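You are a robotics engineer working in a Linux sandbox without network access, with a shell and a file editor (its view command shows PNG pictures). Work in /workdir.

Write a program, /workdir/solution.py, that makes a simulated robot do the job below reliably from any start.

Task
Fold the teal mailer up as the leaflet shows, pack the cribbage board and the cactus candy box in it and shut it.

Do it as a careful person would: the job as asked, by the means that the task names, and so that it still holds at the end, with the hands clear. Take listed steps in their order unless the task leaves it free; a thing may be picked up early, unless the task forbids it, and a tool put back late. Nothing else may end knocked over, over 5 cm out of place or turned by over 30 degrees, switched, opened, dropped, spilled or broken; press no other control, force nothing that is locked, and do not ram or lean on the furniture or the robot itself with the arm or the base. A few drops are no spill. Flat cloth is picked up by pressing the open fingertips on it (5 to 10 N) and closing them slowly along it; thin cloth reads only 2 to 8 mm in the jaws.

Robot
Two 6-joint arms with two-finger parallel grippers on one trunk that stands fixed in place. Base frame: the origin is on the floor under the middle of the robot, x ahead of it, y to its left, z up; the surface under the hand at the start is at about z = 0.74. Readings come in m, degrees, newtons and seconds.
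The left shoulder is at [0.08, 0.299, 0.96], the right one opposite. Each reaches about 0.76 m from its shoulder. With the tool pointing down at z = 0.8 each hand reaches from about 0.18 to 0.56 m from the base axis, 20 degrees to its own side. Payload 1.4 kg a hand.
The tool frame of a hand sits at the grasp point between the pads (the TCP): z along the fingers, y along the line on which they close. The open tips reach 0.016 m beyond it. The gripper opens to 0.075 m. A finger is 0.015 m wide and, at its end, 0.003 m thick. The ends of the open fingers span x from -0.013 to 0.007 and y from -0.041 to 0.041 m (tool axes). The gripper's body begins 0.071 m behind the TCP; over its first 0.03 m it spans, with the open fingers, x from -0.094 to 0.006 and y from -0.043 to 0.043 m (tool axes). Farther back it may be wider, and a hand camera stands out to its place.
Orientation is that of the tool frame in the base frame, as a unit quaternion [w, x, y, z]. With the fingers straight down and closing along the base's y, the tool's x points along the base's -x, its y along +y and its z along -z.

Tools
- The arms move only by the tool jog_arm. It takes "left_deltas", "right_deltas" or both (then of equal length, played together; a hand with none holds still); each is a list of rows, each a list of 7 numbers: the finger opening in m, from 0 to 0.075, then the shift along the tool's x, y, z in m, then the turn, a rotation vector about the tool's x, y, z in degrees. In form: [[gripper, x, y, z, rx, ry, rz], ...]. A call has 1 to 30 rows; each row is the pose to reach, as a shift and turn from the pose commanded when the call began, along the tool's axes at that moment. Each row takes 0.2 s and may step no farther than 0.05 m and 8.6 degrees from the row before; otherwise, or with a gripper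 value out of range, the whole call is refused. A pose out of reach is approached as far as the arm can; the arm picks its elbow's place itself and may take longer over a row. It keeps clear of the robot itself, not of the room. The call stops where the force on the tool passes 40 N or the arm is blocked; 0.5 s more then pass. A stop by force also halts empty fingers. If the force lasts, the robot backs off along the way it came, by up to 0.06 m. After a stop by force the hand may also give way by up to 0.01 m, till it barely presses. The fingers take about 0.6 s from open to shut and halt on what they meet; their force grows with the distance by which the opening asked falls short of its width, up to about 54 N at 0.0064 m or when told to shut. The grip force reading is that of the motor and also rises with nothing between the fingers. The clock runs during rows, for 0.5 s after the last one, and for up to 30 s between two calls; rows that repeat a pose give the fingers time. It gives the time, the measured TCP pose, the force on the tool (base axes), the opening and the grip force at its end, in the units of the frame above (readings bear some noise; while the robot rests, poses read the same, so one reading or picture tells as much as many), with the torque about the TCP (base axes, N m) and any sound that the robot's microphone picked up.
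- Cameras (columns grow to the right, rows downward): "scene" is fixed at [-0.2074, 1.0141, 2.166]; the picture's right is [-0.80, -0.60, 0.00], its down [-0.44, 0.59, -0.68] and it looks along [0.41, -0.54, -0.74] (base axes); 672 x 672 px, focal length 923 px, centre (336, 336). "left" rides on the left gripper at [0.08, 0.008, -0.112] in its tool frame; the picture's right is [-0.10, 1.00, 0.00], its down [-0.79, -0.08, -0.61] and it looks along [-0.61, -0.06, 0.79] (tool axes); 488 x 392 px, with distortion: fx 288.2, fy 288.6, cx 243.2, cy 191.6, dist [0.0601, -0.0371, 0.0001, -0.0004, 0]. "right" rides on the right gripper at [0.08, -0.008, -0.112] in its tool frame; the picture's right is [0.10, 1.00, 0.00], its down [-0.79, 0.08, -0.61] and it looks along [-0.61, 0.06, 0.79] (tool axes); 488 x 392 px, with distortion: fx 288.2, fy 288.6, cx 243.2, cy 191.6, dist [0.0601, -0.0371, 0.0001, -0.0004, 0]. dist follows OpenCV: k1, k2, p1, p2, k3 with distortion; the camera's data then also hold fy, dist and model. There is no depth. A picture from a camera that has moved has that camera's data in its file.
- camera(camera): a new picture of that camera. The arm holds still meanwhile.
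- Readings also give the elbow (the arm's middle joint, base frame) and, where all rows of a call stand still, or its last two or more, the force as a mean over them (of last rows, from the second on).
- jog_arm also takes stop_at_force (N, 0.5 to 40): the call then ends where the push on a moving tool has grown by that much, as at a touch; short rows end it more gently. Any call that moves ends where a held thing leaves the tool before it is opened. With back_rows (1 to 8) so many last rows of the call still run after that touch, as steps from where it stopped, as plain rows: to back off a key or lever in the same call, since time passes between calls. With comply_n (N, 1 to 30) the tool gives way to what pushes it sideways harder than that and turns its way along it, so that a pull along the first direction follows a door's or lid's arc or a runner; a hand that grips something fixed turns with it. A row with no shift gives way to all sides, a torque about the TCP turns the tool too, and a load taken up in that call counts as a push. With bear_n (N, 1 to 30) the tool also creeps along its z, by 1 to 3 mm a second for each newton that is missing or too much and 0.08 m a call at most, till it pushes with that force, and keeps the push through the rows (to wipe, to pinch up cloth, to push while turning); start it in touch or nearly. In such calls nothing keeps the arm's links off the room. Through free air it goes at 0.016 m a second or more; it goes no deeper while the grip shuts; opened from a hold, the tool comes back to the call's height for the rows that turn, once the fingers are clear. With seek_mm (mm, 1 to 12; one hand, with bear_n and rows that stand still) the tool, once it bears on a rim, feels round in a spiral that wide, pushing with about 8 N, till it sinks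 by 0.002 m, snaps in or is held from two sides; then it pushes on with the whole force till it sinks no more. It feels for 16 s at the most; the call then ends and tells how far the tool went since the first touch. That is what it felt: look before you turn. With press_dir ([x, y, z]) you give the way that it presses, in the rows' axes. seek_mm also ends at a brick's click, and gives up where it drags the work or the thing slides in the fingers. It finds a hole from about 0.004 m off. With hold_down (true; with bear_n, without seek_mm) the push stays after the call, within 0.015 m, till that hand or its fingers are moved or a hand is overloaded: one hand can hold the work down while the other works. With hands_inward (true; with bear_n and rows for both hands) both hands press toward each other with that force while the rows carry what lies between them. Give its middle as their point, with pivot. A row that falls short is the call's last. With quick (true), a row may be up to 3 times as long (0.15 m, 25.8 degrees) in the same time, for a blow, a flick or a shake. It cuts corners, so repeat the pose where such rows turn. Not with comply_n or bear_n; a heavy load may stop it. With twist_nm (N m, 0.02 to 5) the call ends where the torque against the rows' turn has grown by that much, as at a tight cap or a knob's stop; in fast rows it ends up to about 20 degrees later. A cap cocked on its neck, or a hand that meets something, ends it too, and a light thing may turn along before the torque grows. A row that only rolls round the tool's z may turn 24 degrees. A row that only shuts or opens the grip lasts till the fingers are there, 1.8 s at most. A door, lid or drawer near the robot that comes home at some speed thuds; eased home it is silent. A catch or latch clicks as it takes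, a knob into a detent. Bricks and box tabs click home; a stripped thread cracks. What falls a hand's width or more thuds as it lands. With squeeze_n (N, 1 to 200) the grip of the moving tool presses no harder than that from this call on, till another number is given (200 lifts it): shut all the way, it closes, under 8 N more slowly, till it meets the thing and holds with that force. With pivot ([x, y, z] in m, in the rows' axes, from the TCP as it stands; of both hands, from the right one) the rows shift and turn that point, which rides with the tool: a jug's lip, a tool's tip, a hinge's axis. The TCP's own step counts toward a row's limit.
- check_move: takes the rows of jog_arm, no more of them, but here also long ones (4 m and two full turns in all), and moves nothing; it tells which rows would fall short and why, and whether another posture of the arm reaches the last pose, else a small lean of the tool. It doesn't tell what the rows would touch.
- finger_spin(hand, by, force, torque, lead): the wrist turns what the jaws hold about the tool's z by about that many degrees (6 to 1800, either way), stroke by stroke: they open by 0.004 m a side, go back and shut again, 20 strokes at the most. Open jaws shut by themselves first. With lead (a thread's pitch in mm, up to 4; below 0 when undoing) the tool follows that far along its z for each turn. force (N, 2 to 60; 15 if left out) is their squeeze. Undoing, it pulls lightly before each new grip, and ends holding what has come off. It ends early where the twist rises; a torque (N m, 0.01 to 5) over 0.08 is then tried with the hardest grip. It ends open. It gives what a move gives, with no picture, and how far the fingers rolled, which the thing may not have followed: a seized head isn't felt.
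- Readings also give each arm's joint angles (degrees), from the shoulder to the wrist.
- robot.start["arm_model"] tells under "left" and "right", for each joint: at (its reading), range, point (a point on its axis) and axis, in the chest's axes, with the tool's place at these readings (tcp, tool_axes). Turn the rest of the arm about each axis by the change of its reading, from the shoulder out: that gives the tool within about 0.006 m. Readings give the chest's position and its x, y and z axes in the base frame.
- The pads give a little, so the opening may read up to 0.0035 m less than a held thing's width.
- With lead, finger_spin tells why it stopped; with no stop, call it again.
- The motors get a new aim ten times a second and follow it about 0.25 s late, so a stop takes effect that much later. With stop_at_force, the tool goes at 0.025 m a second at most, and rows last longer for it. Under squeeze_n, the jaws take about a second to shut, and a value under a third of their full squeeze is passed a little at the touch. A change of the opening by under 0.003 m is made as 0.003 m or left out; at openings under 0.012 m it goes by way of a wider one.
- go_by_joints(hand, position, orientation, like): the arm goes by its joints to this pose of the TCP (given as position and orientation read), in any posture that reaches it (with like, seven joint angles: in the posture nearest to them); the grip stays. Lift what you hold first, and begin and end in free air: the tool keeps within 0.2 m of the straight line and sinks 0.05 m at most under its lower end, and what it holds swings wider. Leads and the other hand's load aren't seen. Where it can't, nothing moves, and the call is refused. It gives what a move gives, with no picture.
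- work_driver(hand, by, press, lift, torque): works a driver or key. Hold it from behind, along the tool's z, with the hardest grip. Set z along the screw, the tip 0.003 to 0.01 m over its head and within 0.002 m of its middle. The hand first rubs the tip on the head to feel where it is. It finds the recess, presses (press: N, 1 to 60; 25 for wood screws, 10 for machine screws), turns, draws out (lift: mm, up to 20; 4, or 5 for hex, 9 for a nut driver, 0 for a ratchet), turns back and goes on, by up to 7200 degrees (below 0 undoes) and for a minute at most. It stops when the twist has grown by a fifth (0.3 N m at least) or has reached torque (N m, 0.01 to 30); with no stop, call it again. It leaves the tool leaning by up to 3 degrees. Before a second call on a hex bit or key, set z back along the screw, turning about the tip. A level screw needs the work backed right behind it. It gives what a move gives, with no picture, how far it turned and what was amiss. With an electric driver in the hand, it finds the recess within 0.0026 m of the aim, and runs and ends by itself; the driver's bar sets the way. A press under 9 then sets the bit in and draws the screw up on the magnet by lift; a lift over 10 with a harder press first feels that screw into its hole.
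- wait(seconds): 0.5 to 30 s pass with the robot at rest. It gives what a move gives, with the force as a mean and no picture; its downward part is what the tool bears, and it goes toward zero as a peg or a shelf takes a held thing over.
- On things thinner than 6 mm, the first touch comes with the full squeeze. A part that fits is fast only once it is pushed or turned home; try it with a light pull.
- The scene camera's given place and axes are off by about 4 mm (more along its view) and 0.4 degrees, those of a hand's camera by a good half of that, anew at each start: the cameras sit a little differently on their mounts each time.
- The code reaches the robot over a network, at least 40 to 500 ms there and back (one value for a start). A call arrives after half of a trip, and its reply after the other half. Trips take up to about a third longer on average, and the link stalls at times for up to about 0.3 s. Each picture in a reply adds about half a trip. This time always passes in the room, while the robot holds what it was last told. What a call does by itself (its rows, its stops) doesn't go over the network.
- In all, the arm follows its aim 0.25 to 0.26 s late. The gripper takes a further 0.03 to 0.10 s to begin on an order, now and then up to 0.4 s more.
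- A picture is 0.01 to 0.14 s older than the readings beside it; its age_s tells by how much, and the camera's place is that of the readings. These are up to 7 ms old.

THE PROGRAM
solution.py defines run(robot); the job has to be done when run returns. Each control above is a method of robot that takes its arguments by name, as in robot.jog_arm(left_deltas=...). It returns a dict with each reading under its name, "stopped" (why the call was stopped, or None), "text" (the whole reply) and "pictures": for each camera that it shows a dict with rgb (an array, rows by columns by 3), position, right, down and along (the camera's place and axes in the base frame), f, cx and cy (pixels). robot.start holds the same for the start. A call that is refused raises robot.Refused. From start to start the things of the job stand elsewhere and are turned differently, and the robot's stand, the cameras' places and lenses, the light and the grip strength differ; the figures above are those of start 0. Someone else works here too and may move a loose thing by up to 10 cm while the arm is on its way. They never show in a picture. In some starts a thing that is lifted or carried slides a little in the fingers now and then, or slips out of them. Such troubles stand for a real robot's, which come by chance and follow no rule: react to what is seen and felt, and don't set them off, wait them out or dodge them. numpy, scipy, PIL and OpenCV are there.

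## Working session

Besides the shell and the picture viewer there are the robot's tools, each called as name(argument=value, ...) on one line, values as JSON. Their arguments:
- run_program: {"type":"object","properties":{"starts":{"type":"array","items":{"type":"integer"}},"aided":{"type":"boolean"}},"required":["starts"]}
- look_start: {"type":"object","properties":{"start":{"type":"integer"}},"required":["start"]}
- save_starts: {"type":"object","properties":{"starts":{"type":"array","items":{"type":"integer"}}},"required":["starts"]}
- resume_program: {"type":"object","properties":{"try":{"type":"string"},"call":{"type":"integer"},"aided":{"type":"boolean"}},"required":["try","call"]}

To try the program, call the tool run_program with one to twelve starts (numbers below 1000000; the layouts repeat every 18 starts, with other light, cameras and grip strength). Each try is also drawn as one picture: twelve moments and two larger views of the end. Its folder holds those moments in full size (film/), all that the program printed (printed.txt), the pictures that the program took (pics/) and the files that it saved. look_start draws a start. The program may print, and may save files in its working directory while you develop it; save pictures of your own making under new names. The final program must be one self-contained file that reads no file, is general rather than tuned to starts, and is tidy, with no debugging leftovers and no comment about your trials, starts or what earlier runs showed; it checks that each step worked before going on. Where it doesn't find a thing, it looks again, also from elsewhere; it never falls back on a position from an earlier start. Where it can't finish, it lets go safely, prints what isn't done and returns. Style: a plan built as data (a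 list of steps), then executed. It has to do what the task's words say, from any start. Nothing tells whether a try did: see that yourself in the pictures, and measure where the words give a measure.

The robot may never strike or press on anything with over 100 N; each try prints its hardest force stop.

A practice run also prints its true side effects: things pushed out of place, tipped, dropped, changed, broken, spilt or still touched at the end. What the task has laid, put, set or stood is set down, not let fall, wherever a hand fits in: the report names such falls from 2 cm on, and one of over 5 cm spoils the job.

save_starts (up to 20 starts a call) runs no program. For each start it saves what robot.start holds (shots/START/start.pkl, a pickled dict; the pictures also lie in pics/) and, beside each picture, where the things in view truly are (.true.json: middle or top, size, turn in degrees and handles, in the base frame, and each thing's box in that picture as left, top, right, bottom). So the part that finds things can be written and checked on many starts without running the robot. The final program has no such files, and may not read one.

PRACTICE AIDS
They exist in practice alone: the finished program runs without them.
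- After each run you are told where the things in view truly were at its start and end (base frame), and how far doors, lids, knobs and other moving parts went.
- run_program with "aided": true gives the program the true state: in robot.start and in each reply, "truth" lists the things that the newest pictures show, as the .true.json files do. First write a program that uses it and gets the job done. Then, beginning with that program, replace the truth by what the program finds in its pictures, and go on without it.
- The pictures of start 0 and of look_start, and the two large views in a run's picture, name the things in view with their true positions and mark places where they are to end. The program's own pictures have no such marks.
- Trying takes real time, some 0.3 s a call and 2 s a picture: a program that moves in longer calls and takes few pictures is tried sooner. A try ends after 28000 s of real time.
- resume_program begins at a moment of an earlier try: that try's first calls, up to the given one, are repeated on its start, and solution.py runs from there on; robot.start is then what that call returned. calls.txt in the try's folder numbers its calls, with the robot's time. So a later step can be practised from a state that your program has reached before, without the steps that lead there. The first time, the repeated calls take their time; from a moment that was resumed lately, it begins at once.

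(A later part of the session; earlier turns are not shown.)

```bash
cd /workdir; cat src/p4.py | sed -n 1,520p
```

```text
# --------------------------------------------------------------------------------------------------- finding the things

NO_FORCE = np.zeros(3)
ASIDE = 335


def rest(hand):
    hand.travel(rest_pose(hand), base=ROOM)


def outlooks(hand):
    """Poses from which a hand's camera sees its half of the table."""
    return [put((x, -310 * hand.side, TABLE + 190), aim(-camera * hand.side, lean))
            for x, camera, lean in ((330, 110, 0), (430, 180, -20), (290, 180, 0), (330, 250, 0), (330, 65, 0))]


def look_around(job, search, hands):
    """Takes pictures from more and more places until `search` finds in them what it seeks."""
    views = []
    for stops in zip(*map(outlooks, hands)):
        for hand, pose in zip(hands, stops):
            hand.travel(pose, base=ROOM)
        views += [job.view(hand) for hand in (*hands, None)]
        if search(views):
            return True
    return False


def survey(job):
    """Finds the mailer, the table's edges, the leaflet's stand and the items."""
    first = [job.view(hand) for hand in (None, job.left, job.right)]
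    job.find_mailer(first, anywhere=True)

    def search(views):
        if len(views) < 6 or not (job.take_in(*views) or job.find_mailer(views, anywhere=True)):
            return False
        views = first + views
        cameras = [job.estimate.camera(view) for view in views]
        job.room.measure(views, cameras)
        for view, camera in zip(views, cameras):
            view.table = job.room.table_in(view, camera)
        return all([job.find_item(item, views) for item in job.items.values()])

    if look_around(job, search, (job.left, job.right)):
        job.done.add('survey')


def seek(job, item):
    """Finds an item that is no longer where it was."""
    hands = job.hands[item.side], job.hands[-item.side]
    if not job.find_item(item, [job.view(hand) for hand in (*hands, None)]):
        if not look_around(job, lambda views: job.find_item(item, views), hands):
            raise Trouble(f'the {item.name} is not to be seen')


# ----------------------------------------------------------------------------------------------------- moving the items

UPRIGHT = (0, 0), (-8, 0), (8, 0)
SLANTED = *UPRIGHT, (0, -8), (0, 8), (0, -14), (0, 14), (-16, 0), (16, 0), (-24, 0), (24, 0), (33, 0), (42, 0)


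def toward_shoulder(job, item):
    """The level direction, in an item's frame, to the shoulder of the hand on its side."""
    return unit(apply(inv(item.pose), job.hands[item.side].arm.points[0]) * (1, 1, 0))


def best_grasp(job, item, leans):
    """The strain and the pose, in the item's frame, of the best way to take it by its width with reach to spare."""
    hand, farther, results = job.hands[item.side], shift(-25 * toward_shoulder(job, item)), []
    for heading in (0, 180):
        for along, across in leans:
            point = max(along - 20, 0), 0, 3 + abs(along) / 8 + abs(across) / 2
            pose = lying(0, 0, heading, 0) @ put(point, aim(0, along, across))
            stages = [[(hand, drawn_back(pose, back), NO_FORCE)] for back in (0, 40, 85)]
            q, miss = hand.solve(item.pose @ farther @ pose)
            stretch = shortfall([(hand.joint_margin(q) - miss) / 7])
            results.append((job.strain(item.pose, stages) + stretch + (along / 60) ** 2 + (across / 25) ** 2, pose))
    return min(results, key=lambda result: result[0])


def approach(job, item, choose):
    """Brings a hand near the pose that `choose` gives in the item's frame and makes sure that the item is there."""
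    for _ in range(4):
        hand, pose, before = job.hands[item.side], choose(), item.pose
        hand.travel(drawn_back(pose, 85), 75, before)
        if not job.find_item(item, [job.view(hand)], item.floor):
            seek(job, item)
        elif (apart(before, item.pose) < (25, 15)).all():
            return hand, pose
    raise Trouble(f'the {item.name} is not where it seemed to be')


def check_held(hand, item):
    if abs(hand.opening - item.size[1]) > 5:
        hand.load = None
        hand.go(gap=item.size[1] + 9)
        hand.go(drawn_back(hand.goal(), 70))
        seek(hand.job, item)
        raise Trouble(f'the {item.name} is not in the hand')


def pick_up(job, item, choose):
    """Takes an item; returns the hand and its pose in the item's frame."""
    hand, grasp = approach(job, item, choose)
    hand.go([drawn_back(grasp, 45), drawn_back(grasp, 25)], base=item.pose)
    hand.go(grasp, base=item.pose, speed=10, learn=False)
    hand.go(gap=item.size[1] - 10, hold=4)
    check_held(hand, item)
    hand.load = item, grasp
    hand.go(shift(35 * Z) @ grasp, base=item.pose, speed=15)
    check_held(hand, item)
    return hand, grasp


def set_down(hand, pose):
    """Lowers the item in the hand to that pose in the room and lets go."""
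    item, grasp = hand.load
    hand.go(shift(12 * Z) @ pose @ grasp, base=ROOM, speed=20)
    check_held(hand, item)
    hand.go(shift(-2 * Z) @ pose @ grasp, base=ROOM, speed=5, learn=False)
    hand.go(gap=item.size[1] + 9, hold=3)
    item.place, item.floor, hand.load = place_of(pose), pose[2, 3], None
    hand.go(drawn_back(pose @ grasp, 85), base=ROOM)


def pull_in(job, item):
    """Draws an item that lies too far off to be grasped nearer, with a fingertip on its top."""
    def choose():
        hand, inward = job.hands[item.side], toward_shoulder(job, item)
        spot = np.r_[np.clip(inward[:2] * (150, 8), (-35, -8), (35, 8)), item.size[2]]
        camera = np.degrees(np.arctan2(inward[1], inward[0]))
        aims = [aim(camera + way, *lean * inward[:2]) for lean in (30, 38, 45, 52, 57) for way in (-90, 90)]
        return min((touch(spot, each, -Z) for each in aims),
                   key=lambda pose: job.strain(item.pose, [[(hand, pose, -6 * Z)]]) + .3 * pose[2, 2])

    hand, pose = approach(job, item, choose)
    pose = item.pose @ pose
    way = unit((np.array([380, -430 * hand.side, 0]) - pose[:3, 3]) * (1, 1, 0))
    hand.contact = np.zeros(3)
    hand.go(shift(15 * Z) @ pose, 0, base=ROOM, hold=3)
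    hand.go(pose, force=-6 * Z, base=ROOM, speed=5)
    hand.go([pose, shift(150 * way) @ pose], force=3 * way - 6 * Z, base=ROOM, speed=12)
    hand.go(force=-3 * Z, base=ROOM, hold=0)
    hand.go(shift(60 * Z) @ hand.at(), force=NO_FORCE, base=ROOM)
    item.place[:2] += 150 * way[:2]
    seek(job, item)


def parking_place(job, item, hand, grasp):
    """A free place beside the room that the mailer needs, where a hand can set an item down with that grasp."""
    room, rim = job.room, block(*np.outer(item.size[:2] + (0, 40), (-.5, 0, .5)), [0])
    blank = apply(job.box, mailer_edges(job.angles))
    others = [other for other in job.items.values() if other is not item]

    def crowding(place):
        points = apply(lying(*place), rim)
        margins = [points[:, 0].min() - room.front, room.left - points[:, 1].max(), points[:, 1].min() - room.right,
                   abs(points[:, 1]).min() - ASIDE + 20, room.stand_distance(points).min() - 60,
                   cdist(points, blank).min(), *(other.distance(points).min() for other in others)]
        return shortfall(np.array(margins) / 25) + norm((place - (340, -410 * hand.side, 0)) / (400, 400, 200)) ** 2

    def cost(option):
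        place, pose = option
        stages = [[(hand, drawn_back(grasp, back), NO_FORCE)] for back in (0, 85)]
        return crowding(place) + job.strain(pose, stages) + apart(pose, item.pose)[1] / 1000

    places = sorted(block(range(300, 490, 30), -hand.side * np.arange(370, 520, 20), (0, -30, 30)), key=crowding)
    return min(((place, lying(*place + heading * Z)) for place in places[:30] for heading in (0, 180)), key=cost)[1]


def is_aside(job, item):
    if item.packed or (item.name, 'aside') in job.done:
        return True
    if abs(apply(item.pose, item.shape[0])[:, 1]).min() > ASIDE and best_grasp(job, item, UPRIGHT)[0] < .6:
        job.done.add((item.name, 'aside'))
    return (item.name, 'aside') in job.done


def put_aside(job, item):
    if best_grasp(job, item, SLANTED)[0] > .7:
        return pull_in(job, item)
    hand, grasp = pick_up(job, item, lambda: best_grasp(job, item, SLANTED)[1])
    target = parking_place(job, item, hand, grasp)
    hand.travel(shift(35 * Z) @ grasp, base=target)
    set_down(hand, target)
    if not job.find_item(item, [job.view(hand)]):
        seek(job, item)


def pack(job, item):
    """Lays an item in the middle of the mailer, on what is in it already."""
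    hand = job.hands[item.side]
    way_in = np.array([(205, -35, 35), (195, -35, 85), (160, -35, 100), (0, -13, 90)]) * (hand.side, 1, 1)
    release(job, [[(hand, put(point + 12 * Z, hand.aim(180, 0, -9)), NO_FORCE)] for point in (*way_in, 0 * Z)])
    if best_grasp(job, item, UPRIGHT)[0] > 1:
        return put_aside(job, item)
    floor = CARD + sum(other.size[2] for other in job.items.values() if other.packed)
    hand, grasp = pick_up(job, item, lambda: best_grasp(job, item, UPRIGHT)[1])
    tilt = frame(turn(X, 9), (0, 3, floor + item.size[1] / 2 * np.sin(rad(9))))
    inside = min((tilt @ lying(0, 0, heading, 0) for heading in (0, 180)),
                 key=lambda pose: -hand.side * (pose @ grasp)[0, 0])
    beside, *rising, above = (shift(point - floor * Z) @ inside @ grasp for point in way_in)
    hand.travel(beside)
    hand.go(rising)
    check_held(hand, item)
    hand.look()
    hand.go(above)
    set_down(hand, job.box @ inside)
    job.estimate.move_box(4, 2)
    view = job.view(hand)
    job.take_in(view)
    hand.go(shift((hand.side * 150, -35, 20)) @ hand.goal())
    rest(hand)
    if not job.find_item(item, [view], TABLE + floor):
        seek(job, item)


# ---------------------------------------------------------------------------------------------------- sliding the blank

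def sliding_way(job, goal):
    """Places through which the mailer can slide to `goal` without meeting the stand or the items."""
    start, edges, stride = place_of(job.box), mailer_edges(job.angles), (15, 15, 5)
    loose = [item for item in job.items.values() if not item.packed]
    goal = np.r_[goal[:2], start[2] + wrap(goal[2] - start[2])]

    def way(via):
        there, on = (np.linspace(a, b, 2 + int((abs(b - a) / stride).max())) for a, b in ((start, via), (via, goal)))
        return np.r_[there, on[1:]]

    def cost(places):
        points = np.array([apply(lying(*place), edges) for place in places])
        gaps = [job.room.stand_distance(points) - 20, *(item.distance(points) for item in loose)]
        astray = places[:, 0] - np.clip(places[:, 0], min(start[0], goal[0]) - 20, max(start[0], 460))
        crowding = sum(shortfall(1 + (gap.min(1) - min(gap[-1].min(), 20)) / 20) for gap in gaps)
        return norm(np.diff(places, axis=0) / stride, axis=1).sum() + 20 * crowding + astray @ astray / 200

    detours = job.random.normal(0, (50, 50, abs(goal[2] - start[2]) / 2), (80, 3)) * np.linspace(0, 1.5, 80)[:, None]
    return min(map(way, (start + goal) / 2 + detours), key=cost)


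def sliding_lean(hand, points):
    """A hand that slides the blank leans toward its shoulder, the more the farther it reaches."""
    inward = (hand.arm.points[0] - points)[..., :2]
    return unit(inward) * np.clip((norm(inward, axis=-1, keepdims=True) - 420) / 4, 0, 30)


def sliding_spots(job, way):
    """The spots of the blank on which the two hands can press for most of the way, and that part of the way."""
    grid = block(range(-195, 200, 26), range(-39, 260, 26), [CARD])
    spots = grid[np.min([outside(panel, grid) for name, panel in PANELS.items() if 'front' not in name], 0) < -12]
    tracks = np.array([apply(lying(*place), spots) for place in way])
    free = (tracks[..., 0] > job.room.front + 25) & (job.room.stand_distance(tracks) > 110)
    reaches = [norm((tracks - hand.arm.points[0])[..., :2], axis=2) for hand in (job.left, job.right)]
    nearest = [282 + job.room.berth - 2.8 * sliding_lean(hand, tracks)[..., 0] for hand in (job.left, job.right)]
    left, right = (free & (reach > 220) & (reach < 540) & (tracks[..., 0] > x) for reach, x in zip(reaches, nearest))
    fits = left[:, :, None] & right[:, None] & (tracks[:, :, None, 1] - tracks[:, None, :, 1] > 190)
    counts = np.cumprod(fits, 0).sum(0)
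    balance = np.minimum(cdist(spots, spots), 280) - norm(spots[:, None] + spots - 80 * Y, axis=2) / 2
    stretch = np.add.outer(*(np.maximum(reach[0] - 420, 0) for reach in reaches))
    pair = np.unravel_index((counts + (balance - stretch) / 300).argmax(), counts.shape)
    if counts[pair] < 2:
        raise Trouble('the blank is out of reach')
    return dict(zip((job.left, job.right), spots[list(pair)])), way[:counts[pair]]


def slide_blank(job):
    """Slides the blank with two fingertips toward the place where its front wall is lifted."""
    spots, way = sliding_spots(job, sliding_way(job, pinch_place(job)))

    def at(hand, place, height=0):
        point = apply(lying(*place), spots[hand] + height * Z)
        return put(point, aim(180 + 10 * hand.side, *sliding_lean(hand, point)))

    def pushes(hand):
        steps = np.diff([at(hand, place)[:3, 3] for place in way], axis=0)
        return np.r_[steps[:1], steps] / np.maximum(norm(np.r_[steps[:1], steps], axis=1), 3)[:, None] * 3.6 - 6 * Z

    for hand in spots:
        if hand.gap:
            rest(hand)
    for hand in spots:
        hand.contact = np.zeros(3)
        hand.travel(at(hand, way[0], 50), 0, ROOM)
    for hand in spots:
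        hand.look(needed=True)
    way = way + np.outer(np.linspace(1, 0, len(way)), (place_of(job.box) - way[0] + 180) % 360 - 180)
    job.send(*(hand.plan(at(hand, way[0], 5), base=ROOM) for hand in spots))
    job.send(*(hand.plan(at(hand, way[0]), force=-6 * Z, base=ROOM, speed=5) for hand in spots))
    spots = {hand: np.r_[hand.point()[:2], CARD] for hand in spots}
    job.send(*(hand.plan([at(hand, place) for place in way], force=pushes(hand), base=ROOM, rows=2) for hand in spots))
    job.send(*(hand.plan(hand.at(), force=-6 * Z, base=ROOM, hold=0) for hand in spots))
    was, now = (np.array(points)[:, :2] @ (1, 1j) for points in
                (list(spots.values()), [hand.at()[:3, 3] for hand in spots]))
    spin = unit(np.diff(now) / np.diff(was))[0]
    middle = now.mean() - spin * was.mean()
    job.estimate.move_box(10, 4, (middle.real, middle.imag, np.angle(spin, deg=True)))
    job.send(*(hand.plan(shift(70 * Z) @ hand.at(), force=NO_FORCE, base=ROOM) for hand in spots))
    job.inspect((job.left, job.right, None), {})


# --------------------------------------------------------------------------------------------------- holding the mailer

class Grip(namedtuple('Grip', 'crease x height lean camera')):
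    """A way to hold the mailer, by a wall or its ear, with the fingers on its faces."""

    def at(self, angle):
        """The hand's pose when the wall stands at that angle."""
        way = 1 if self.crease == 'back' else -1
        hinge = frame(turn(X, way * (angle - 90)), (0, way * HALF_WIDTH, CARD / 2))
        return hinge @ put((self.x, 0, self.height), aim(self.camera, self.lean))


def wall_grip(side, x, height, lean):
    return Grip('front', side * x, height, side * lean, 90 - 90 * side)


def ear_grip(side):
    return Grip('back', side * 109, 37, side * 30, 90 + 90 * side)


def take_hold(hand, grip):
    """The fingertips come down along the wall as it stands; the hand may be steeper, and then lifts it a little."""
    job = hand.job

    def angle():
        return np.clip(job.angles[grip.crease] + 6 * (grip.crease == 'back'), 58, 90)

    def astride_wall(back):
        return frame(grip.at(angle())[:3, :3], apply(grip.at(job.angles[grip.crease]), -back * Z))

    hand.contact = np.zeros(3)
    hand.travel(astride_wall(65), 30)
    hand.look(needed=True)
    hand.go(astride_wall(50))
    hand.go([astride_wall(10), grip.at(angle())], speed=20)
    hand.go(grip.at(angle()))
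    hand.go(gap=0, hold=3)
    hand.grip, hand.bend = grip, angle()
    hand.contact = apply(inv(grip.at(90)), (np.clip(grip.x, -40, 40), grip.at(90)[1, 3], 0))
    if not 1 < hand.opening < 4.5:
        raise Trouble(f'the {hand.name} hand has missed the {grip.crease} wall')


def bent(hand, angle):
    """The pose in which a hand has the wall that it holds at that angle."""
    return hand.grip.at(angle) @ inv(hand.grip.at(hand.bend)) @ hand.goal()


def carry(hand, place):
    """Slides the mailer to a place by the wall in the hand, which ends upright."""
    job, way = hand.job, sliding_way(hand.job, place)
    hand.go(force=-1.5 * Z, hold=0)
    hand.go([lying(*stop, job.box[2, 3]) @ bent(hand, angle)
             for stop, angle in zip(way, np.linspace(hand.bend, 90, len(way)))][1:], base=ROOM, speed=15, rate=5)
    hand.bend = 90
    job.estimate.move_box(6, 3, place)
    if hand.grip.crease not in job.estimate.fixed:
        job.estimate.expect(hand.grip.crease, 90, 4)
    hand.look()


def let_go(hand):
    job, crease = hand.job, hand.grip.crease
    if hand.force.any():
        hand.go(force=NO_FORCE, hold=0)
    hand.go(gap=30, hold=2)
    hand.grip = None
    hand.go(drawn_back(hand.goal(), 70))
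    job.estimate.move_box(3, 1.5)
    if crease not in job.estimate.fixed:
        job.estimate.expect(crease, 80, 8)


def grip_stages(hand, grip):
    return [[(hand, grip.at(90), -5 * Z)], [(hand, drawn_back(grip.at(80), 65), NO_FORCE)]]


def fetch(job):
    """Takes the front wall in the way that is easiest where the mailer now stands."""
    options = [(hand, wall_grip(hand.side, x, 42, lean))
               for hand in job.hands.values() for x in (40, -30) for lean in (35, 18, 0)]
    hand, grip = min(options, key=lambda option: job.strain(job.box, grip_stages(*option)))
    rest(hand.other)
    take_hold(hand, grip)


def release(job, stages, usual=(350, 20, -90)):
    """Leaves the mailer standing free at a place that suits those stages."""
    if not (job.left.grip or job.right.grip) and job.angles['lid'] < 30 and job.strain(job.box, stages) > .8:
        fetch(job)
    for hand in job.hands.values():
        if hand.grip:
            carry(hand, job.best_place(usual, [[(hand, hand.goal(), NO_FORCE)], *stages], [(0, -HALF_WIDTH)]))
            let_go(hand)
            hand.look()
            rest(hand)


def station(holder, grip, usual, keys, supports=()):
    """Has one hand hold the mailer down at a place that suits the other hand's key poses and forces."""
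    job, held = holder.job, (holder, grip.at(90), -5 * Z)
    if holder.grip != grip:
        release(job, grip_stages(holder, grip), usual)
        take_hold(holder, grip)
    stages = [[held, (holder.other, *key)] for key in keys]
    carry(holder, job.best_place(usual, stages, [(0, -HALF_WIDTH), *supports]))
    holder.go(force=-5 * Z, hold=0)


def tilted(pose, degrees):
    """A pose that rides with the mailer when that is tipped about the left or right edge of its base."""
    edge, tip = np.sign(degrees) * HALF_LENGTH * X, turn(Y, degrees)
    return frame(tip, edge - tip @ edge) @ pose


def pushing(angles, name, x, y, orientation, force):
    """The pose and the force with which the shut fingertips push on a spot of a panel's outer face."""
    normal = panel_frame(angles, name)[:3, 2]
    return touch(on_panel(angles, name, x, y), orientation, normal), force * normal


def lifting(angles, name, edge, inward, reach, orientation, force):
    """The same for fingers that lie under a panel's edge, their tips `reach` beyond it."""
    axes, along = panel_frame(angles, name)[:3, :3], orientation[:, 2]
    point = on_panel(angles, name, *edge) + reach * (along if along @ axes[:, 2] < 0 else axes @ inward)
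    return touch(point, orientation, axes[:, 2]), force * axes[:, 2]


def follow(hand, keys, gap=None, **options):
    """Moves a hand through key poses, each with its force."""
    hand.go([pose for pose, _ in keys], gap, [force for _, force in keys], **options)


def outcomes(crease, expected, doubt, others):
    return [{crease: (expected, doubt)}, *({crease: (angle, 10)} for angle in others)]


# -------------------------------------------------------------------------------------------------- front and back wall

PINCH_X = -25


def heel(gap):
    """The outer face of the finger that stands on the base."""
    return (gap / 2 + 3) * Y


def on_heel(y, roll, gap, height=CARD, lean=0):
    return put((PINCH_X, y, height), aim(180, lean, roll), heel(gap))


def pinch_place(job):
    stages = [[(job.left, on_heel(-40, roll, 60), -19 * Z)] for roll in (-22, 0, 40)]
    return job.best_place((378, 60, -66), stages, [(PINCH_X, -RIM - 8)])


def is_in_place(job):
    angle = job.angles['front']
    return angle > 45 or (apart(job.box, lying(*pinch_place(job))) < ((18, 6) if angle < 5 else (45, 12))).all()


def roll_up(hand, y, rolls, gaps, lean):
    """Rolls the hand about the finger on the base while the jaws close, so that the other finger lifts the wall."""
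    hand.contact = heel(gaps[0])
    for part in np.linspace(0, 1, 7)[1:].reshape(3, 2):
        widths = np.interp(part, (0, 1), gaps)
        hand.go([on_heel(y - 4 * t, np.interp(t, (0, 1), rolls), width + 2, lean=lean * t)
                 for t, width in zip(part, widths)], widths, torque=-400 * X, rate=2.5)
    y = hand.point(heel(gaps[1] + 2))[1]
    hand.go(on_heel(y, rolls[1] - 22, gaps[1] + 2), force=-8 * Z, torque=NO_FORCE, hold=0)
    hand.go(on_heel(y + 2, rolls[1] - 22, 75), 75, hold=2)
    hand.go(on_heel(y + 4, 0, 75, CARD + 8), force=NO_FORCE)


def stand_on_base(hand, behind, force):
    y = behind + 3 - HALF_WIDTH
    hand.contact = heel(75)
    hand.go(on_heel(y, -1, 75, CARD + 4), 75)
    hand.go(on_heel(y, -1, 75), force=-force * Z, speed=5, hold=0)
    return y


def over_front_wall(job):
    """Brings the left hand over the front wall, unless it is there."""
    hand, above = job.left, on_heel(-37, -1, 75, 30)
    if (apart(hand.goal(), above) > (35, 10)).any():
        if job.right.point()[0] < 200:
            rest(job.right)
        hand.travel(shift(30 * Z) @ above, 75)
        hand.look(needed=True)
        hand.go(above)
        hand.look(needed=True)
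    return hand


def pinch_flat_wall(hand):
    """One finger pushes against the flat wall's edge, while the other stands on the base."""
    def at_edge(y, z):
        return put((PINCH_X, y - RIM, z), aim(180, 0, -4), hand.contact)

    hand.contact = -37.5 * Y
    hand.go(at_edge(-6, 5), 75)
    hand.look()
    hand.go(at_edge(-6, -1), force=-2 * Z, speed=5, hold=0)
    hand.go(at_edge(9, -1), force=(0, 2, -2), speed=5)
    y, hand.contact = hand.point(heel(75))[1], 28 * Y
    hand.go(on_heel(y, -2.3, 75), force=-19 * Z, hold=0)
    hand.go(force=(0, 5, -19), hold=0)
    hand.go(on_heel(y, -2.3, 75), 69, hold=2)
    roll_up(hand, y - 2, (-2.3, 28), (69, 61), 0)
    hand.job.estimate.move_box(0, 0, place_of(hand.job.box @ shift(6 * Y)))


def pinch_front_wall(job):
    """Lifts the front wall by its edge. Each stroke leaves it higher; after one that slips, the next is firmer."""
    hand = over_front_wall(job)
    angle, push = job.angles['front'], 6 if job.firmly else 3
    if angle < (11 if job.firmly else 5):
```

```bash
cd /workdir; cat src/p4.py | sed -n 520,1015p
```

```text
    if angle < (11 if job.firmly else 5):
        pinch_flat_wall(hand)
    else:
        y, gap = stand_on_base(hand, 8 + push, 18), WALL * np.cos(rad(angle)) + 6
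        hand.go(force=(0, push, -18), hold=0)
        hand.go(on_heel(y - 1, -1, gap + 2), gap, hold=3)
        roll_up(hand, y - 2, (0, 40), (gap, gap - 11), -8)
    job.estimate.move_box(4, 2)
    job.inspect((hand, job.right), {'front': (angle + 11, 9)})
    job.firmly = job.angles['front'] < angle + 2.5 and not job.firmly


def raise_front_wall(job):
    """Shuts the jaws on the slanting front wall, which turns it upright."""
    hand = over_front_wall(job)
    y, gap = stand_on_base(hand, 7, 15), WALL * np.cos(rad(job.angles['front'])) + 7
    hand.go(on_heel(y, -1, gap), gap, hold=2)
    for part in np.linspace(0, 1, 7)[1:].reshape(3, 2):
        hand.go([on_heel(4.5 - HALF_WIDTH, 2 + 8 * t, gap * (1 - t) + 3) for t in part], gap * (1 - part),
                speed=3, hold=2)
    crease, hand.contact = np.array([PINCH_X, -HALF_WIDTH, CARD / 2]), np.zeros(3)
    hand.go(put(crease, aim(180, 0, 21), 3 * Z), force=-10 * Z, torque=-400 * X, rate=2.5)
    hand.go(put(crease, aim(180), 3 * Z), force=-5 * Z, torque=NO_FORCE, rate=2.5)
    hand.go(gap=30, hold=3)
    hand.go(put(crease + 80 * Z, aim(180)), force=NO_FORCE)
    job.estimate.move_box(8, 3, place_of(job.box @ shift(5 * Y)))
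    job.inspect((hand, job.right), *outcomes('front', 58, 8, [35]))


def overbend(hand, grip, usual, top, stages, supports=(), **options):
    """Bends a wall far beyond upright and waits, so that it springs back no farther than nearly upright."""
    job = hand.job
    release(job, grip_stages(hand, grip))
    take_hold(hand, grip)
    stages = [*stages, *([(hand, grip.at(angle), NO_FORCE)] for angle in (90, top))]
    carry(hand, job.best_place(usual, stages, [(0, -HALF_WIDTH), *supports]))
    poses = [bent(hand, angle) for angle in (85, *np.linspace(90, top, 5)[1:])]
    hand.go(poses[1:], rate=4, **options)
    job.wait(12)
    hand.go(poses[-2::-1], force=NO_FORCE, torque=NO_FORCE, rate=4)
    let_go(hand)
    job.estimate.move_box(5, 3)
    job.inspect((hand, hand.other), *outcomes(grip.crease, top - 62, 6, [60]))


def back_wall_keys():
    """The left fingertip's way from under the tuck flap, down the lid, to the back wall's outer face."""
    keys = []
    for k, (back, lid, y, force) in enumerate([(25, 12, 0, .5), (42, 18, 0, .5), (58, 16, 195, 1), (70, 10, 150, 1),
                                               (80, 5, 103, 2.5), (102, 0, 103, 2.5)], 1):
        angles, t = {'back': back, 'lid': lid}, min(1, k / 4)
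        orientation = aim(290 - 28 * t, 6 * t - 57, 34 * t - 18)
        pose, push = (pushing(angles, 'lid' if y > RIM else 'back', -60, y, orientation, force) if y else
                      lifting(angles, 'flap', (-72.6, 224), X, 26, orientation, force))
        keys.append((shift(3 * Z) @ pose, push))
    return keys


def beside_flap(x, z, y=228):
    return touch((x, y, z), aim(290, -57, -18), -Z)


def back_wall_stages(job):
    keys = [(beside_flap(-110, 4), NO_FORCE), (beside_flap(-48, 4), NO_FORCE), *back_wall_keys()[1::2]]
    return [[(job.right, wall_grip(1, 30, 5, 0).at(90), -22 * Z), (job.left, *key)] for key in keys]


def set_front_wall(job):
    overbend(job.left, wall_grip(-1, 30, 19.5, 14), (375, 60, -68), 147, back_wall_stages(job), [(30, -HALF_WIDTH)],
             force=-2 * Z, torque=-150 * X)


def raise_back_wall(job):
    """One hand tips the blank, then presses its base down, while the other gets under the lid and sweeps it up."""
    left, right, keys, grip = job.left, job.right, back_wall_keys(), wall_grip(1, 30, 22, 0)
    release(job, grip_stages(right, grip))
    left.contact = np.zeros(3)
    left.travel(beside_flap(-190, 70, 215), 0)
    take_hold(right, grip)
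    carry(right, job.best_place((375, 60, -68), back_wall_stages(job), [(30, -HALF_WIDTH)]))
    left.look()
    held = right.goal()
    if job.angles['back'] < 15:
        job.send(right.plan(tilted(held, 11), rate=3), left.plan(beside_flap(-110, 30)))
        left.go([beside_flap(-95, 4), beside_flap(-48, 4)], speed=15)
        right.go(tilted(held, 1), rate=3)
        job.estimate.move_box(4, 2, place_of(job.box @ lying(5, 0, -1, 0)))
    else:
        left.go([beside_flap(-110, 4), beside_flap(-48, 4)], speed=15)
    right.contact, right.grip = -heel(44), None
    right.go(put((30, -26, 14), aim(0, 0, -3), right.contact), 44, hold=3)
    right.go(put((30, -26, CARD), aim(0, 0, -3), right.contact), speed=6, hold=0, learn=False)
    right.go(force=-22 * Z, hold=0)
    follow(left, keys, speed=15)
    job.wait(4)
    away = [frame(keys[-1][0][:3, :3], point) for point in ((-62, 76, 52), (-150, 135, 80))]
    left.go(away, force=NO_FORCE, speed=20)
    right.go([put(right.point() + step, aim(0, 0, -3)) for step in ((0, -4, 10), (0, -10, 85))], force=NO_FORCE)
    job.estimate.move_box(6, 3)
    job.estimate.expect('front', 85, 6)
    job.estimate.expect('lid', 0, 2)
    job.inspect((right, left, None), *outcomes('back', 52, 8, [0, 25]))
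    rest(right)


def set_back_wall(job):
    overbend(job.left, ear_grip(-1), (380, 20, -90), 143, [])


# ------------------------------------------------------------------------------------------------------- ears and wings

def between(angle, angles, values):
    return [np.interp(angle, angles, column) for column in np.transpose(values)]


def fold_in(hand, name, key, grip, usual, top, seconds):
    """Pushes an ear or a wing far beyond its place and waits there. `key` gives pose and force for each angle."""
    job, hand.contact = hand.job, np.zeros(3)
    start = min(job.angles[name], 60) - 20
    station(hand.other, grip, usual, [(drawn_back(key(start)[0], 60), NO_FORCE), *map(key, (start, 62, 110, top))])
    hand.travel(drawn_back(key(start)[0], 70), 0)
    hand.look(needed=True)
    hand.go([drawn_back(key(start)[0], 45), key(start)[0]], speed=20)
    job.estimate.expect(name, 60, 40)
    for part in np.array_split(np.linspace(start + 20, top, 10), 3):
        follow(hand, [key(angle) for angle in part], speed=10)
    job.wait(seconds)
    hand.go([key(angle)[0] for angle in (125, 100, 75)] + [drawn_back(key(70)[0], 70)], force=NO_FORCE, speed=15)
    job.inspect((hand, hand.other, None), *outcomes(name, 88, 7, [60, 30, 0]))
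    rest(hand)


def holding(side):
    """The grip on the front wall with which the other hand keeps the mailer while that side is worked on."""
    return wall_grip(-1, 55, 32, 33) if side > 0 else wall_grip(1, 40, 40, 35)


def fold_ear(job, side, wall):
    hand, way = job.hands[side], 1 if wall == 'back' else -1
    name = f'{hand.name} {wall} ear'
    aims = {'front': ((340, -10, -28), (320, -26, -10), (312, -36, -2)),
            'back': ((250, -54, 3), (280, -52, -7), (339, -26, -24))}[wall]
    usual = {'right back ear': (350, -40, -98), 'right front ear': (360, -30, -78),
             'left back ear': (380, 50, -92), 'left front ear': (380, 50, -100)}[name]

    def key(angle):
        force = np.interp(angle, (0, 25, 50, 85), (0, 3, 3, 1.5))
        return pushing({**job.angles, name: angle}, name, side * 122, way * (HALF_WIDTH + 22),
                       hand.aim(*between(angle, (-10, 65, 148), aims)), force)

    fold_in(hand, name, key, holding(side), usual, 148, 6)


def fold_wing(job, side):
    hand = job.hands[side]
    name, aims = f'{hand.name} wing', ((226, -35, -7), (264, -39, -15), (268, -42, -36))

    def key(angle):
        lid = np.interp(angle, (-5, 20, 45, 75, 110, 142), (0, 13, 21, 19, 6, -2))
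        return pushing({'back': 90, 'lid': lid, name: angle}, name, side * 119, RIM + 58,
                       hand.aim(*between(angle, (-20, 60, 150), aims)), np.interp(angle, (0, 40, 140), (0, 2.5, 3)))

    usual = (335, -85, -64) if side > 0 else (325, 79, -114)
    fold_in(hand, name, key, wall_grip(-side, 40, 40, 35), usual, 150, 8)


# ------------------------------------------------------------------------------------------------------- the side walls

def side_angles(hand, outer, top, inner):
    return {f'{hand.name} outer': outer, f'{hand.name} top': top, f'{hand.name} inner': inner}


def side_now(hand):
    return [hand.job.angles[crease] for crease in side_angles(hand, 0, 0, 0)]


def side_states(hand):
    """How a side flap can be after it has been rolled: with its tab in the slot, sprung back, or fallen."""
    return [side_angles(hand, *state) for state in
            (((90, 3), (75, 10), (105, 10)), ((52, 10), (50, 10), (62, 12)), ((20, 12), (3, 5), (3, 5)))]


def expect_side(hand, *beliefs):
    for crease, belief in side_angles(hand, *beliefs).items():
        hand.job.estimate.expect(crease, *belief)


def look_at_side(hand, *beliefs):
    expect_side(hand, *beliefs)
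    hand.job.estimate.move_box(5, 3)
    hand.look()


def under_side(hand, x, z):
    return touch((hand.side * x, 4, z), hand.aim(270, -52, 0), -Z)


def lifting_side(hand, outer, bow):
    t = np.clip((outer - 30) / 60, 0, 1)
    return lifting(side_angles(hand, outer, bow, bow), f'{hand.name} inner', (hand.side * 219.5, 4 - 15 * t),
                   -hand.side * X, 25, hand.aim(270, 17 * t - 52, -28 * t), .8)


def rolling_side(hand, angle, lean):
    """The pose and the force of the inner finger on the inner wall, when that is bent by an angle in all."""
    angles, wall = side_angles(hand, 90, angle / 2, angle / 2), f'{hand.name} inner'
    pose = put(on_panel(angles, wall, hand.side * 195, -11, -1.5), hand.aim(270, -lean, -32), hand.side * 26.5 * Y)
    return pose, 1.5 * panel_frame(angles, wall)[:3, 2]


def astride(hand, x, z, lean, gap):
    """The pose with the outer fingertip at x and z, and the other one toward the middle of the mailer."""
    point = hand.side * x, -3 - .4 * max(z - 20, 0), z
    return put(point, hand.aim(270, -lean, -32), -hand.side * gap / 2 * Y)


def lean_back_wall(holder, angle):
    """Sets a back wall that is still loose to an angle. Leant back, it lets the flap and the hand pass the wing."""
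    if holder.grip.crease == 'back' and holder.bend != angle:
        holder.go(bent(holder, angle), rate=3)
        holder.bend = angle
        holder.job.estimate.expect('back', angle - 2, 3)


def raise_flat_side(hand):
    """The other hand tips the mailer, so that a fingertip gets under the side flap and sweeps it up and over."""
    job, holder = hand.job, hand.other
    hand.travel(under_side(hand, 250, 60), 0)
    hand.look(needed=True)
    held = holder.goal()
    job.send(holder.plan(tilted(held, -7 * hand.side), force=NO_FORCE, rate=3), hand.plan(under_side(hand, 238, 20)))
    hand.go([under_side(hand, 235, 4), under_side(hand, 197, 4)], speed=15)
    holder.go(held, force=-5 * Z, rate=3)
    lean_back_wall(holder, 84)
    expect_side(hand, *[(45, 30)] * 3)
    follow(hand, [lifting_side(hand, outer, min(outer / 5, 11)) for outer in range(15, 91, 15)], speed=15)
    states = [side_angles(hand, (outer, 6), (8, 8), (8, 8)) for outer in (90, 5)]
    if job.likeliest([job.view(hand)], states).angles[f'{hand.name} outer'] < 45:
        raise Trouble('the finger has missed the side flap')
    look_at_side(hand, (90, 5), (10, 8), (10, 8))
    hand.contact = hand.side * 26.5 * Y
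    hand.go(rolling_side(hand, 30, 35)[0], [50], speed=4, hold=2)
    follow(hand, [rolling_side(hand, *key) for key in ((50, 35), (70, 33), (90, 25))], speed=10)


def raise_bent_side(hand):
    """The outer finger pushes a side flap that has sprung back upright again."""
    start = astride(hand, 102 + 36 / np.tan(rad(min(side_now(hand)[0], 52))), 36, 35, 65)
    lean_back_wall(hand.other, 84)
    hand.travel(drawn_back(start, 70), 65)
    hand.look(needed=True)
    expect_side(hand, *[(60, 30)] * 3)
    hand.go([drawn_back(start, 50), start, astride(hand, 90.5, 40, 35, 65)], speed=10)


def hold_for_side(hand):
    """Till one side is locked, the other hand has to keep the back wall upright, or its ear would be in the way."""
    keys = [(under_side(hand, 238, 4), NO_FORCE), lifting_side(hand, 45, 9), lifting_side(hand, 90, 11),
            rolling_side(hand, 70, 33), (astride(hand, 84.5, 12, 0, 0), NO_FORCE),
            (shift(-25 * Y) @ astride(hand, 90.5, 40, 15, 50), NO_FORCE)]
    grip, usual = (ear_grip(-1), (380, 50, -88)) if hand.side > 0 else (holding(hand.side), (380, 30, -95))
    station(hand.other, grip, usual, keys, [(hand.side * 197, 4), (hand.side * HALF_LENGTH, -20)])
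    hand.contact = np.zeros(3)


def rock_side(hand):
    """Rocks the double wall between jaws that are just as wide as it is thick, so that its tab finds the slot.

    A loose back wall is kept just short of upright, where it neither pinches the double wall nor props it with its ear.
    """
    for back in 89, 86.5, 88, 87:
        lean_back_wall(hand.other, back)
        hand.go([astride(hand, 90.5, 20, 0, 13)], [13], speed=3, hold=3)
        hand.go(gap=9.5, hold=5)
        hand.go([astride(hand, 84.5, z, lean, 0) for z, lean in ((20, -4), (14, 4), (6, 0))],
                force=np.outer((0, 4, 10), -Z), speed=3, rate=2, hold=3)
        hand.go(force=NO_FORCE, learn=False)
        if 'click' in hand.job.sounds:
            break
    hand.go(gap=26, hold=2)
    lean_back_wall(hand.other, 90)
    hand.go([shift(75 * Z) @ hand.goal(), shift(75 * Z) @ drawn_back(hand.goal(), 40)])
    hand.job.done.add(('tab seated', hand.side))
    inspect_side(hand)
    rest(hand)


def roll_side(job, side):
    """Rolls a side flap over the ears between the fingers."""
    hand = job.hands[side]
    hold_for_side(hand)
    (raise_flat_side if side_now(hand)[0] < 30 else raise_bent_side)(hand)
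    hand.contact = side * 26.5 * Y
    look_at_side(hand, (90, 5), (60, 20), (35, 20))
    for z, lean in ((40, 15), (28, 6), (20, 0)):
        hand.go(astride(hand, 90.5, z, lean, 50), [50], -1.5 * Z, speed=10)
    lean_back_wall(hand.other, 89)
    hand.contact, job.sounds = np.zeros(3), ''
    hand.go([astride(hand, 90.5, 20, 0, gap) for gap in (42, 34)], (42, 34), NO_FORCE, speed=3, hold=3)
    look_at_side(hand, (90, 5), (85, 10), (68, 10))
    hand.go([astride(hand, 90.5, 20, 0, gap) for gap in (26, 18)], (26, 18), speed=3, hold=3)
    rock_side(hand)


def seat_tab(job, side):
    """Takes a rolled side wall whose tab stands beside the slot between the fingers again."""
    hand = job.hands[side]
    hold_for_side(hand)
    hand.travel(astride(hand, 84.5, 95, 0, 0), 28)
    hand.look(needed=True)
    hand.go(astride(hand, 84.5, 20, 0, 0), speed=12)
    hand.go(gap=18, hold=3)
    rock_side(hand)


def press_tab(job, side):
    """Presses on the top of a side wall whose tab is in its slot, so that the tab clicks and goes right home."""
    hand = job.hands[side]

    def over(z):
        return put((side * 80, 0, z), hand.aim(180, 0, -20))

    hand.contact = np.zeros(3)
    if side < 0:
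        release(job, [[(hand, over(z), -16 * Z)] for z in (68, 110)])
    hand.travel(over(105), 0)
    inspect_side(hand)
    for force in 16, 19:
        if is_rolled(job, side):
            hand.go(over(80))
            hand.go(over(68), speed=6, hold=0, learn=False)
            hand.go(force=-force * Z, hold=3)
            hand.go(over(110), force=NO_FORCE)
            inspect_side(hand)
    if is_locked(job, side):
        job.done.add(('tab pressed', side))
    else:
        job.done.discard(('tab seated', side))
    rest(hand)


def inspect_side(hand):
    """Notes the click of a tab, and looks at how the side wall stands."""
    job = hand.job
    if 'click' in job.sounds:
        job.sounds, ears = '', {f'{hand.name} {wall} ear': 90 for wall in ('front', 'back')}
        for crease, angle in {**side_angles(hand, 90, 88, 91), **ears, 'front': 89, 'back': 89}.items():
            job.estimate.fix(crease, angle)
    if is_locked(job, hand.side):
        hand.look()
    else:
        job.inspect((hand, hand.other, None), *side_states(hand))


def is_locked(job, side):
    return f'{job.hands[side].name} top' in job.estimate.fixed


def is_seated(job, side):
    return is_locked(job, side) or ('tab seated', side) in job.done


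def is_pressed(job, side):
    return ('tab pressed', side) in job.done


def is_rolled(job, side):
    outer, top, inner = side_now(job.hands[side])
    return is_locked(job, side) or outer > 78 and top + inner > 145


# -------------------------------------------------------------------------------------------------------------- the lid

LID_PLACE = 372, 50, -92


def lid_frame(lid):
    return panel_frame({'back': 90, 'lid': lid}, 'lid')


def flap_point(lid, flap, *point):
    return on_panel({'back': 90, 'lid': lid, 'flap': flap}, 'flap', *point)


def lid_aim(roll, lean):
    return turn(X, roll) @ aim(180, -lean)


def bearing(force, slant):
    """A force downward, slanted toward the back."""
    return -force * turn(X, slant) @ Z


def on_flap(lid, flap, roll):
    return put(flap_point(lid, flap, -30, 247, CARD / 2), lid_aim(roll, 12))


def fork(lid, flap, roll, gap, off=0):
    """The pose with the near fingertip on the tuck flap."""
    return put(flap_point(lid, flap, -10, 249, -off), lid_aim(roll, 10), (0, -gap / 2, 1.2))


def lid_stages(job):
    poses = on_flap(0, 0, 18), on_flap(8, 70, 78), fork(0, 65, 6, 70, 30), fork(12, 134, -11, 28), fork(70, 134, 47, 28)
    return [[(job.left, pose, -3 * Z)] for pose in poses]


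def crease_flap(job):
    """Takes the tuck flap by its faces and rolls it forward, bearing down so that the mailer stays."""
    hand = job.left
    release(job, lid_stages(job), LID_PLACE)
    lid, flap = job.angles['lid'], job.angles['flap']
    hand.contact = np.zeros(3)
    hand.travel(drawn_back(on_flap(lid, flap, lid + flap + 18), 45), 45)
    hand.look(needed=True)
    hand.go(on_flap(lid, flap, lid + flap + 7))
    hand.go(gap=0, hold=3)
    if not 1 < hand.opening < 4.5:
        raise Trouble('the hand has missed the tuck flap')
    job.estimate.expect('flap', 40, 25)
    hand.go([on_flap(lid, flap, lid + flap) for lid, flap in ((5, 12), (7, 28), (8, 48), (8, 70))],
            force=bearing(3, 10), speed=12, rate=4)
    job.wait(8)
    hand.go([on_flap(4, 52, 56), on_flap(0, 36, 36)], force=NO_FORCE, speed=12, rate=4)

    def far_finger(lid, flap, roll, off=0):
        return put(flap_point(lid, flap, -25, 248, -off), lid_aim(roll, 12), (0, 22, 1.5))

    hand.contact = 22 * Y
    hand.go(gap=26, hold=2)
    hand.go(far_finger(0, 36, 36, 4), [44], speed=6, hold=2)
    hand.go(far_finger(0, 36, 10, 1), rate=4)
    follow(hand, [(far_finger(*key[:3]), bearing(*key[3:])) for key in (
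        (11, 42, 8, 3, 5), (18, 52, 10, 4.5, 20), (21, 65, 15, 5, 27), (22, 80, 22, 5.3, 26), (20, 95, 20, 5.5, 24),
        (18, 108, 16, 5.8, 24))], speed=6)
    job.wait(8)
    hand.go([far_finger(12, 80, 14), far_finger(5, 60, 12, 8), far_finger(5, 60, 12, 35)], force=NO_FORCE, speed=12)
    job.estimate.move_box(3, 1.5)
    job.estimate.expect('lid', 3, 4)
    job.inspect((hand, job.right, None), *outcomes('flap', 64, 8, [40, 15]))


def lid_under_finger(hand):
    """The lid's angle, and the distance from its hinge, where the far fingertip touches it."""
    _, y, z = hand.point(hand.opening / 2 * Y) - (0, HALF_WIDTH, WALL + CARD / 2)
    return np.degrees(np.arctan2(-y, z)) + 1.5, np.hypot(y, z)


def fold_flap_under(hand):
    """The near finger pushes the tuck flap down; then the jaws fold it against the lid."""
    job = hand.job
    hand.contact = -20 * Y
    hand.travel(shift(30 * Z) @ fork(job.angles['lid'], job.angles['flap'], 6, 70, 3), 70)
    hand.look(needed=True)
    lid, flap = min(job.angles['lid'], 55), job.angles['flap']
    hand.go([fork(lid, flap, 6, 70, 10), fork(lid, flap, 6, 70, 3)], speed=8)
    job.estimate.expect('lid', 45, 40)
    job.estimate.expect('flap', 90, 30)
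    lid = max(lid, 12)
    for keys in (((max(flap, 88), 18, 66, 3, 12), (max(flap, 106), 14, 60, 3.6, 20)),
                 ((110, 8, 47, 3.6, 20), (112, 4, 37, 3.5, 20)),
                 ((120, 0, 34, 3, 15), (127, 0, 31, 2.5, 8), (134, 0, 28, 2, 0))):
        follow(hand, [(fork(lid, flap, lid / 2 - 17 + roll, gap), bearing(*force)) for flap, roll, gap, *force in keys],
               [key[2] for key in keys], speed=4, rate=3, hold=3)


def shut_lid(job):
    """Folds the tuck flap under between the fingers, swings it in behind the front wall and presses the lid down."""
    hand = job.left
    release(job, lid_stages(job), LID_PLACE)
    fold_flap_under(hand)
    lid = lid_under_finger(hand)[0]
    held = inv(job.box @ lid_frame(lid)) @ hand.at()
    hand.contact = 14 * Y
    while lid < 85 and (short := 69 - lid_under_finger(hand)[0]) > 2:
        before, lid = lid, lid + min(short, 45)
        hand.go([lid_frame(angle) @ held for angle in np.linspace(before, lid, 4)[1:]], force=bearing(3, 18), speed=8)
    spot = apply(hand.goal(), (0, 14, 1.5))
    hand.contact = 30 * Y
    hand.go([put(spot, lid_aim(roll, 10), (0, gap / 2, 1.5)) for roll, gap in ((32, 34), (16, 48), (2, 70))],
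            [34, 48, 70], bearing(3, -5), speed=4, rate=3, hold=2)
    job.estimate.move_box(5, 2)
    job.estimate.expect('lid', 67, 7)
    job.estimate.expect('flap', 105, 7)
    hand.look()
    radius = max(lid_under_finger(hand)[1], 58)
    hand.go([put(apply(lid_frame(lid), (-10, RIM + radius, 0)), lid_aim(0, 10), (0, 35, 1.5)) for lid in (80, 89)],
            force=-4 * Z, speed=6)
    hand.go(force=-12 * Z, hold=3)
    job.wait(3)
    hand.go(shift(80 * Z) @ hand.goal(), force=NO_FORCE, speed=10)
    hand.travel(viewpoint((0, -10, 45), aim(180, -20), 290))
    job.estimate.move_box(4, 2)
    job.inspect((hand, job.right, None), {'back': (91, 1), 'lid': (90, 3), 'flap': (88, 3)},
                {'lid': (62, 10), 'flap': (105, 10)}, *({'lid': (lid, 10), 'flap': (80, 15)} for lid in (10, 40)))
    rest(hand)
```

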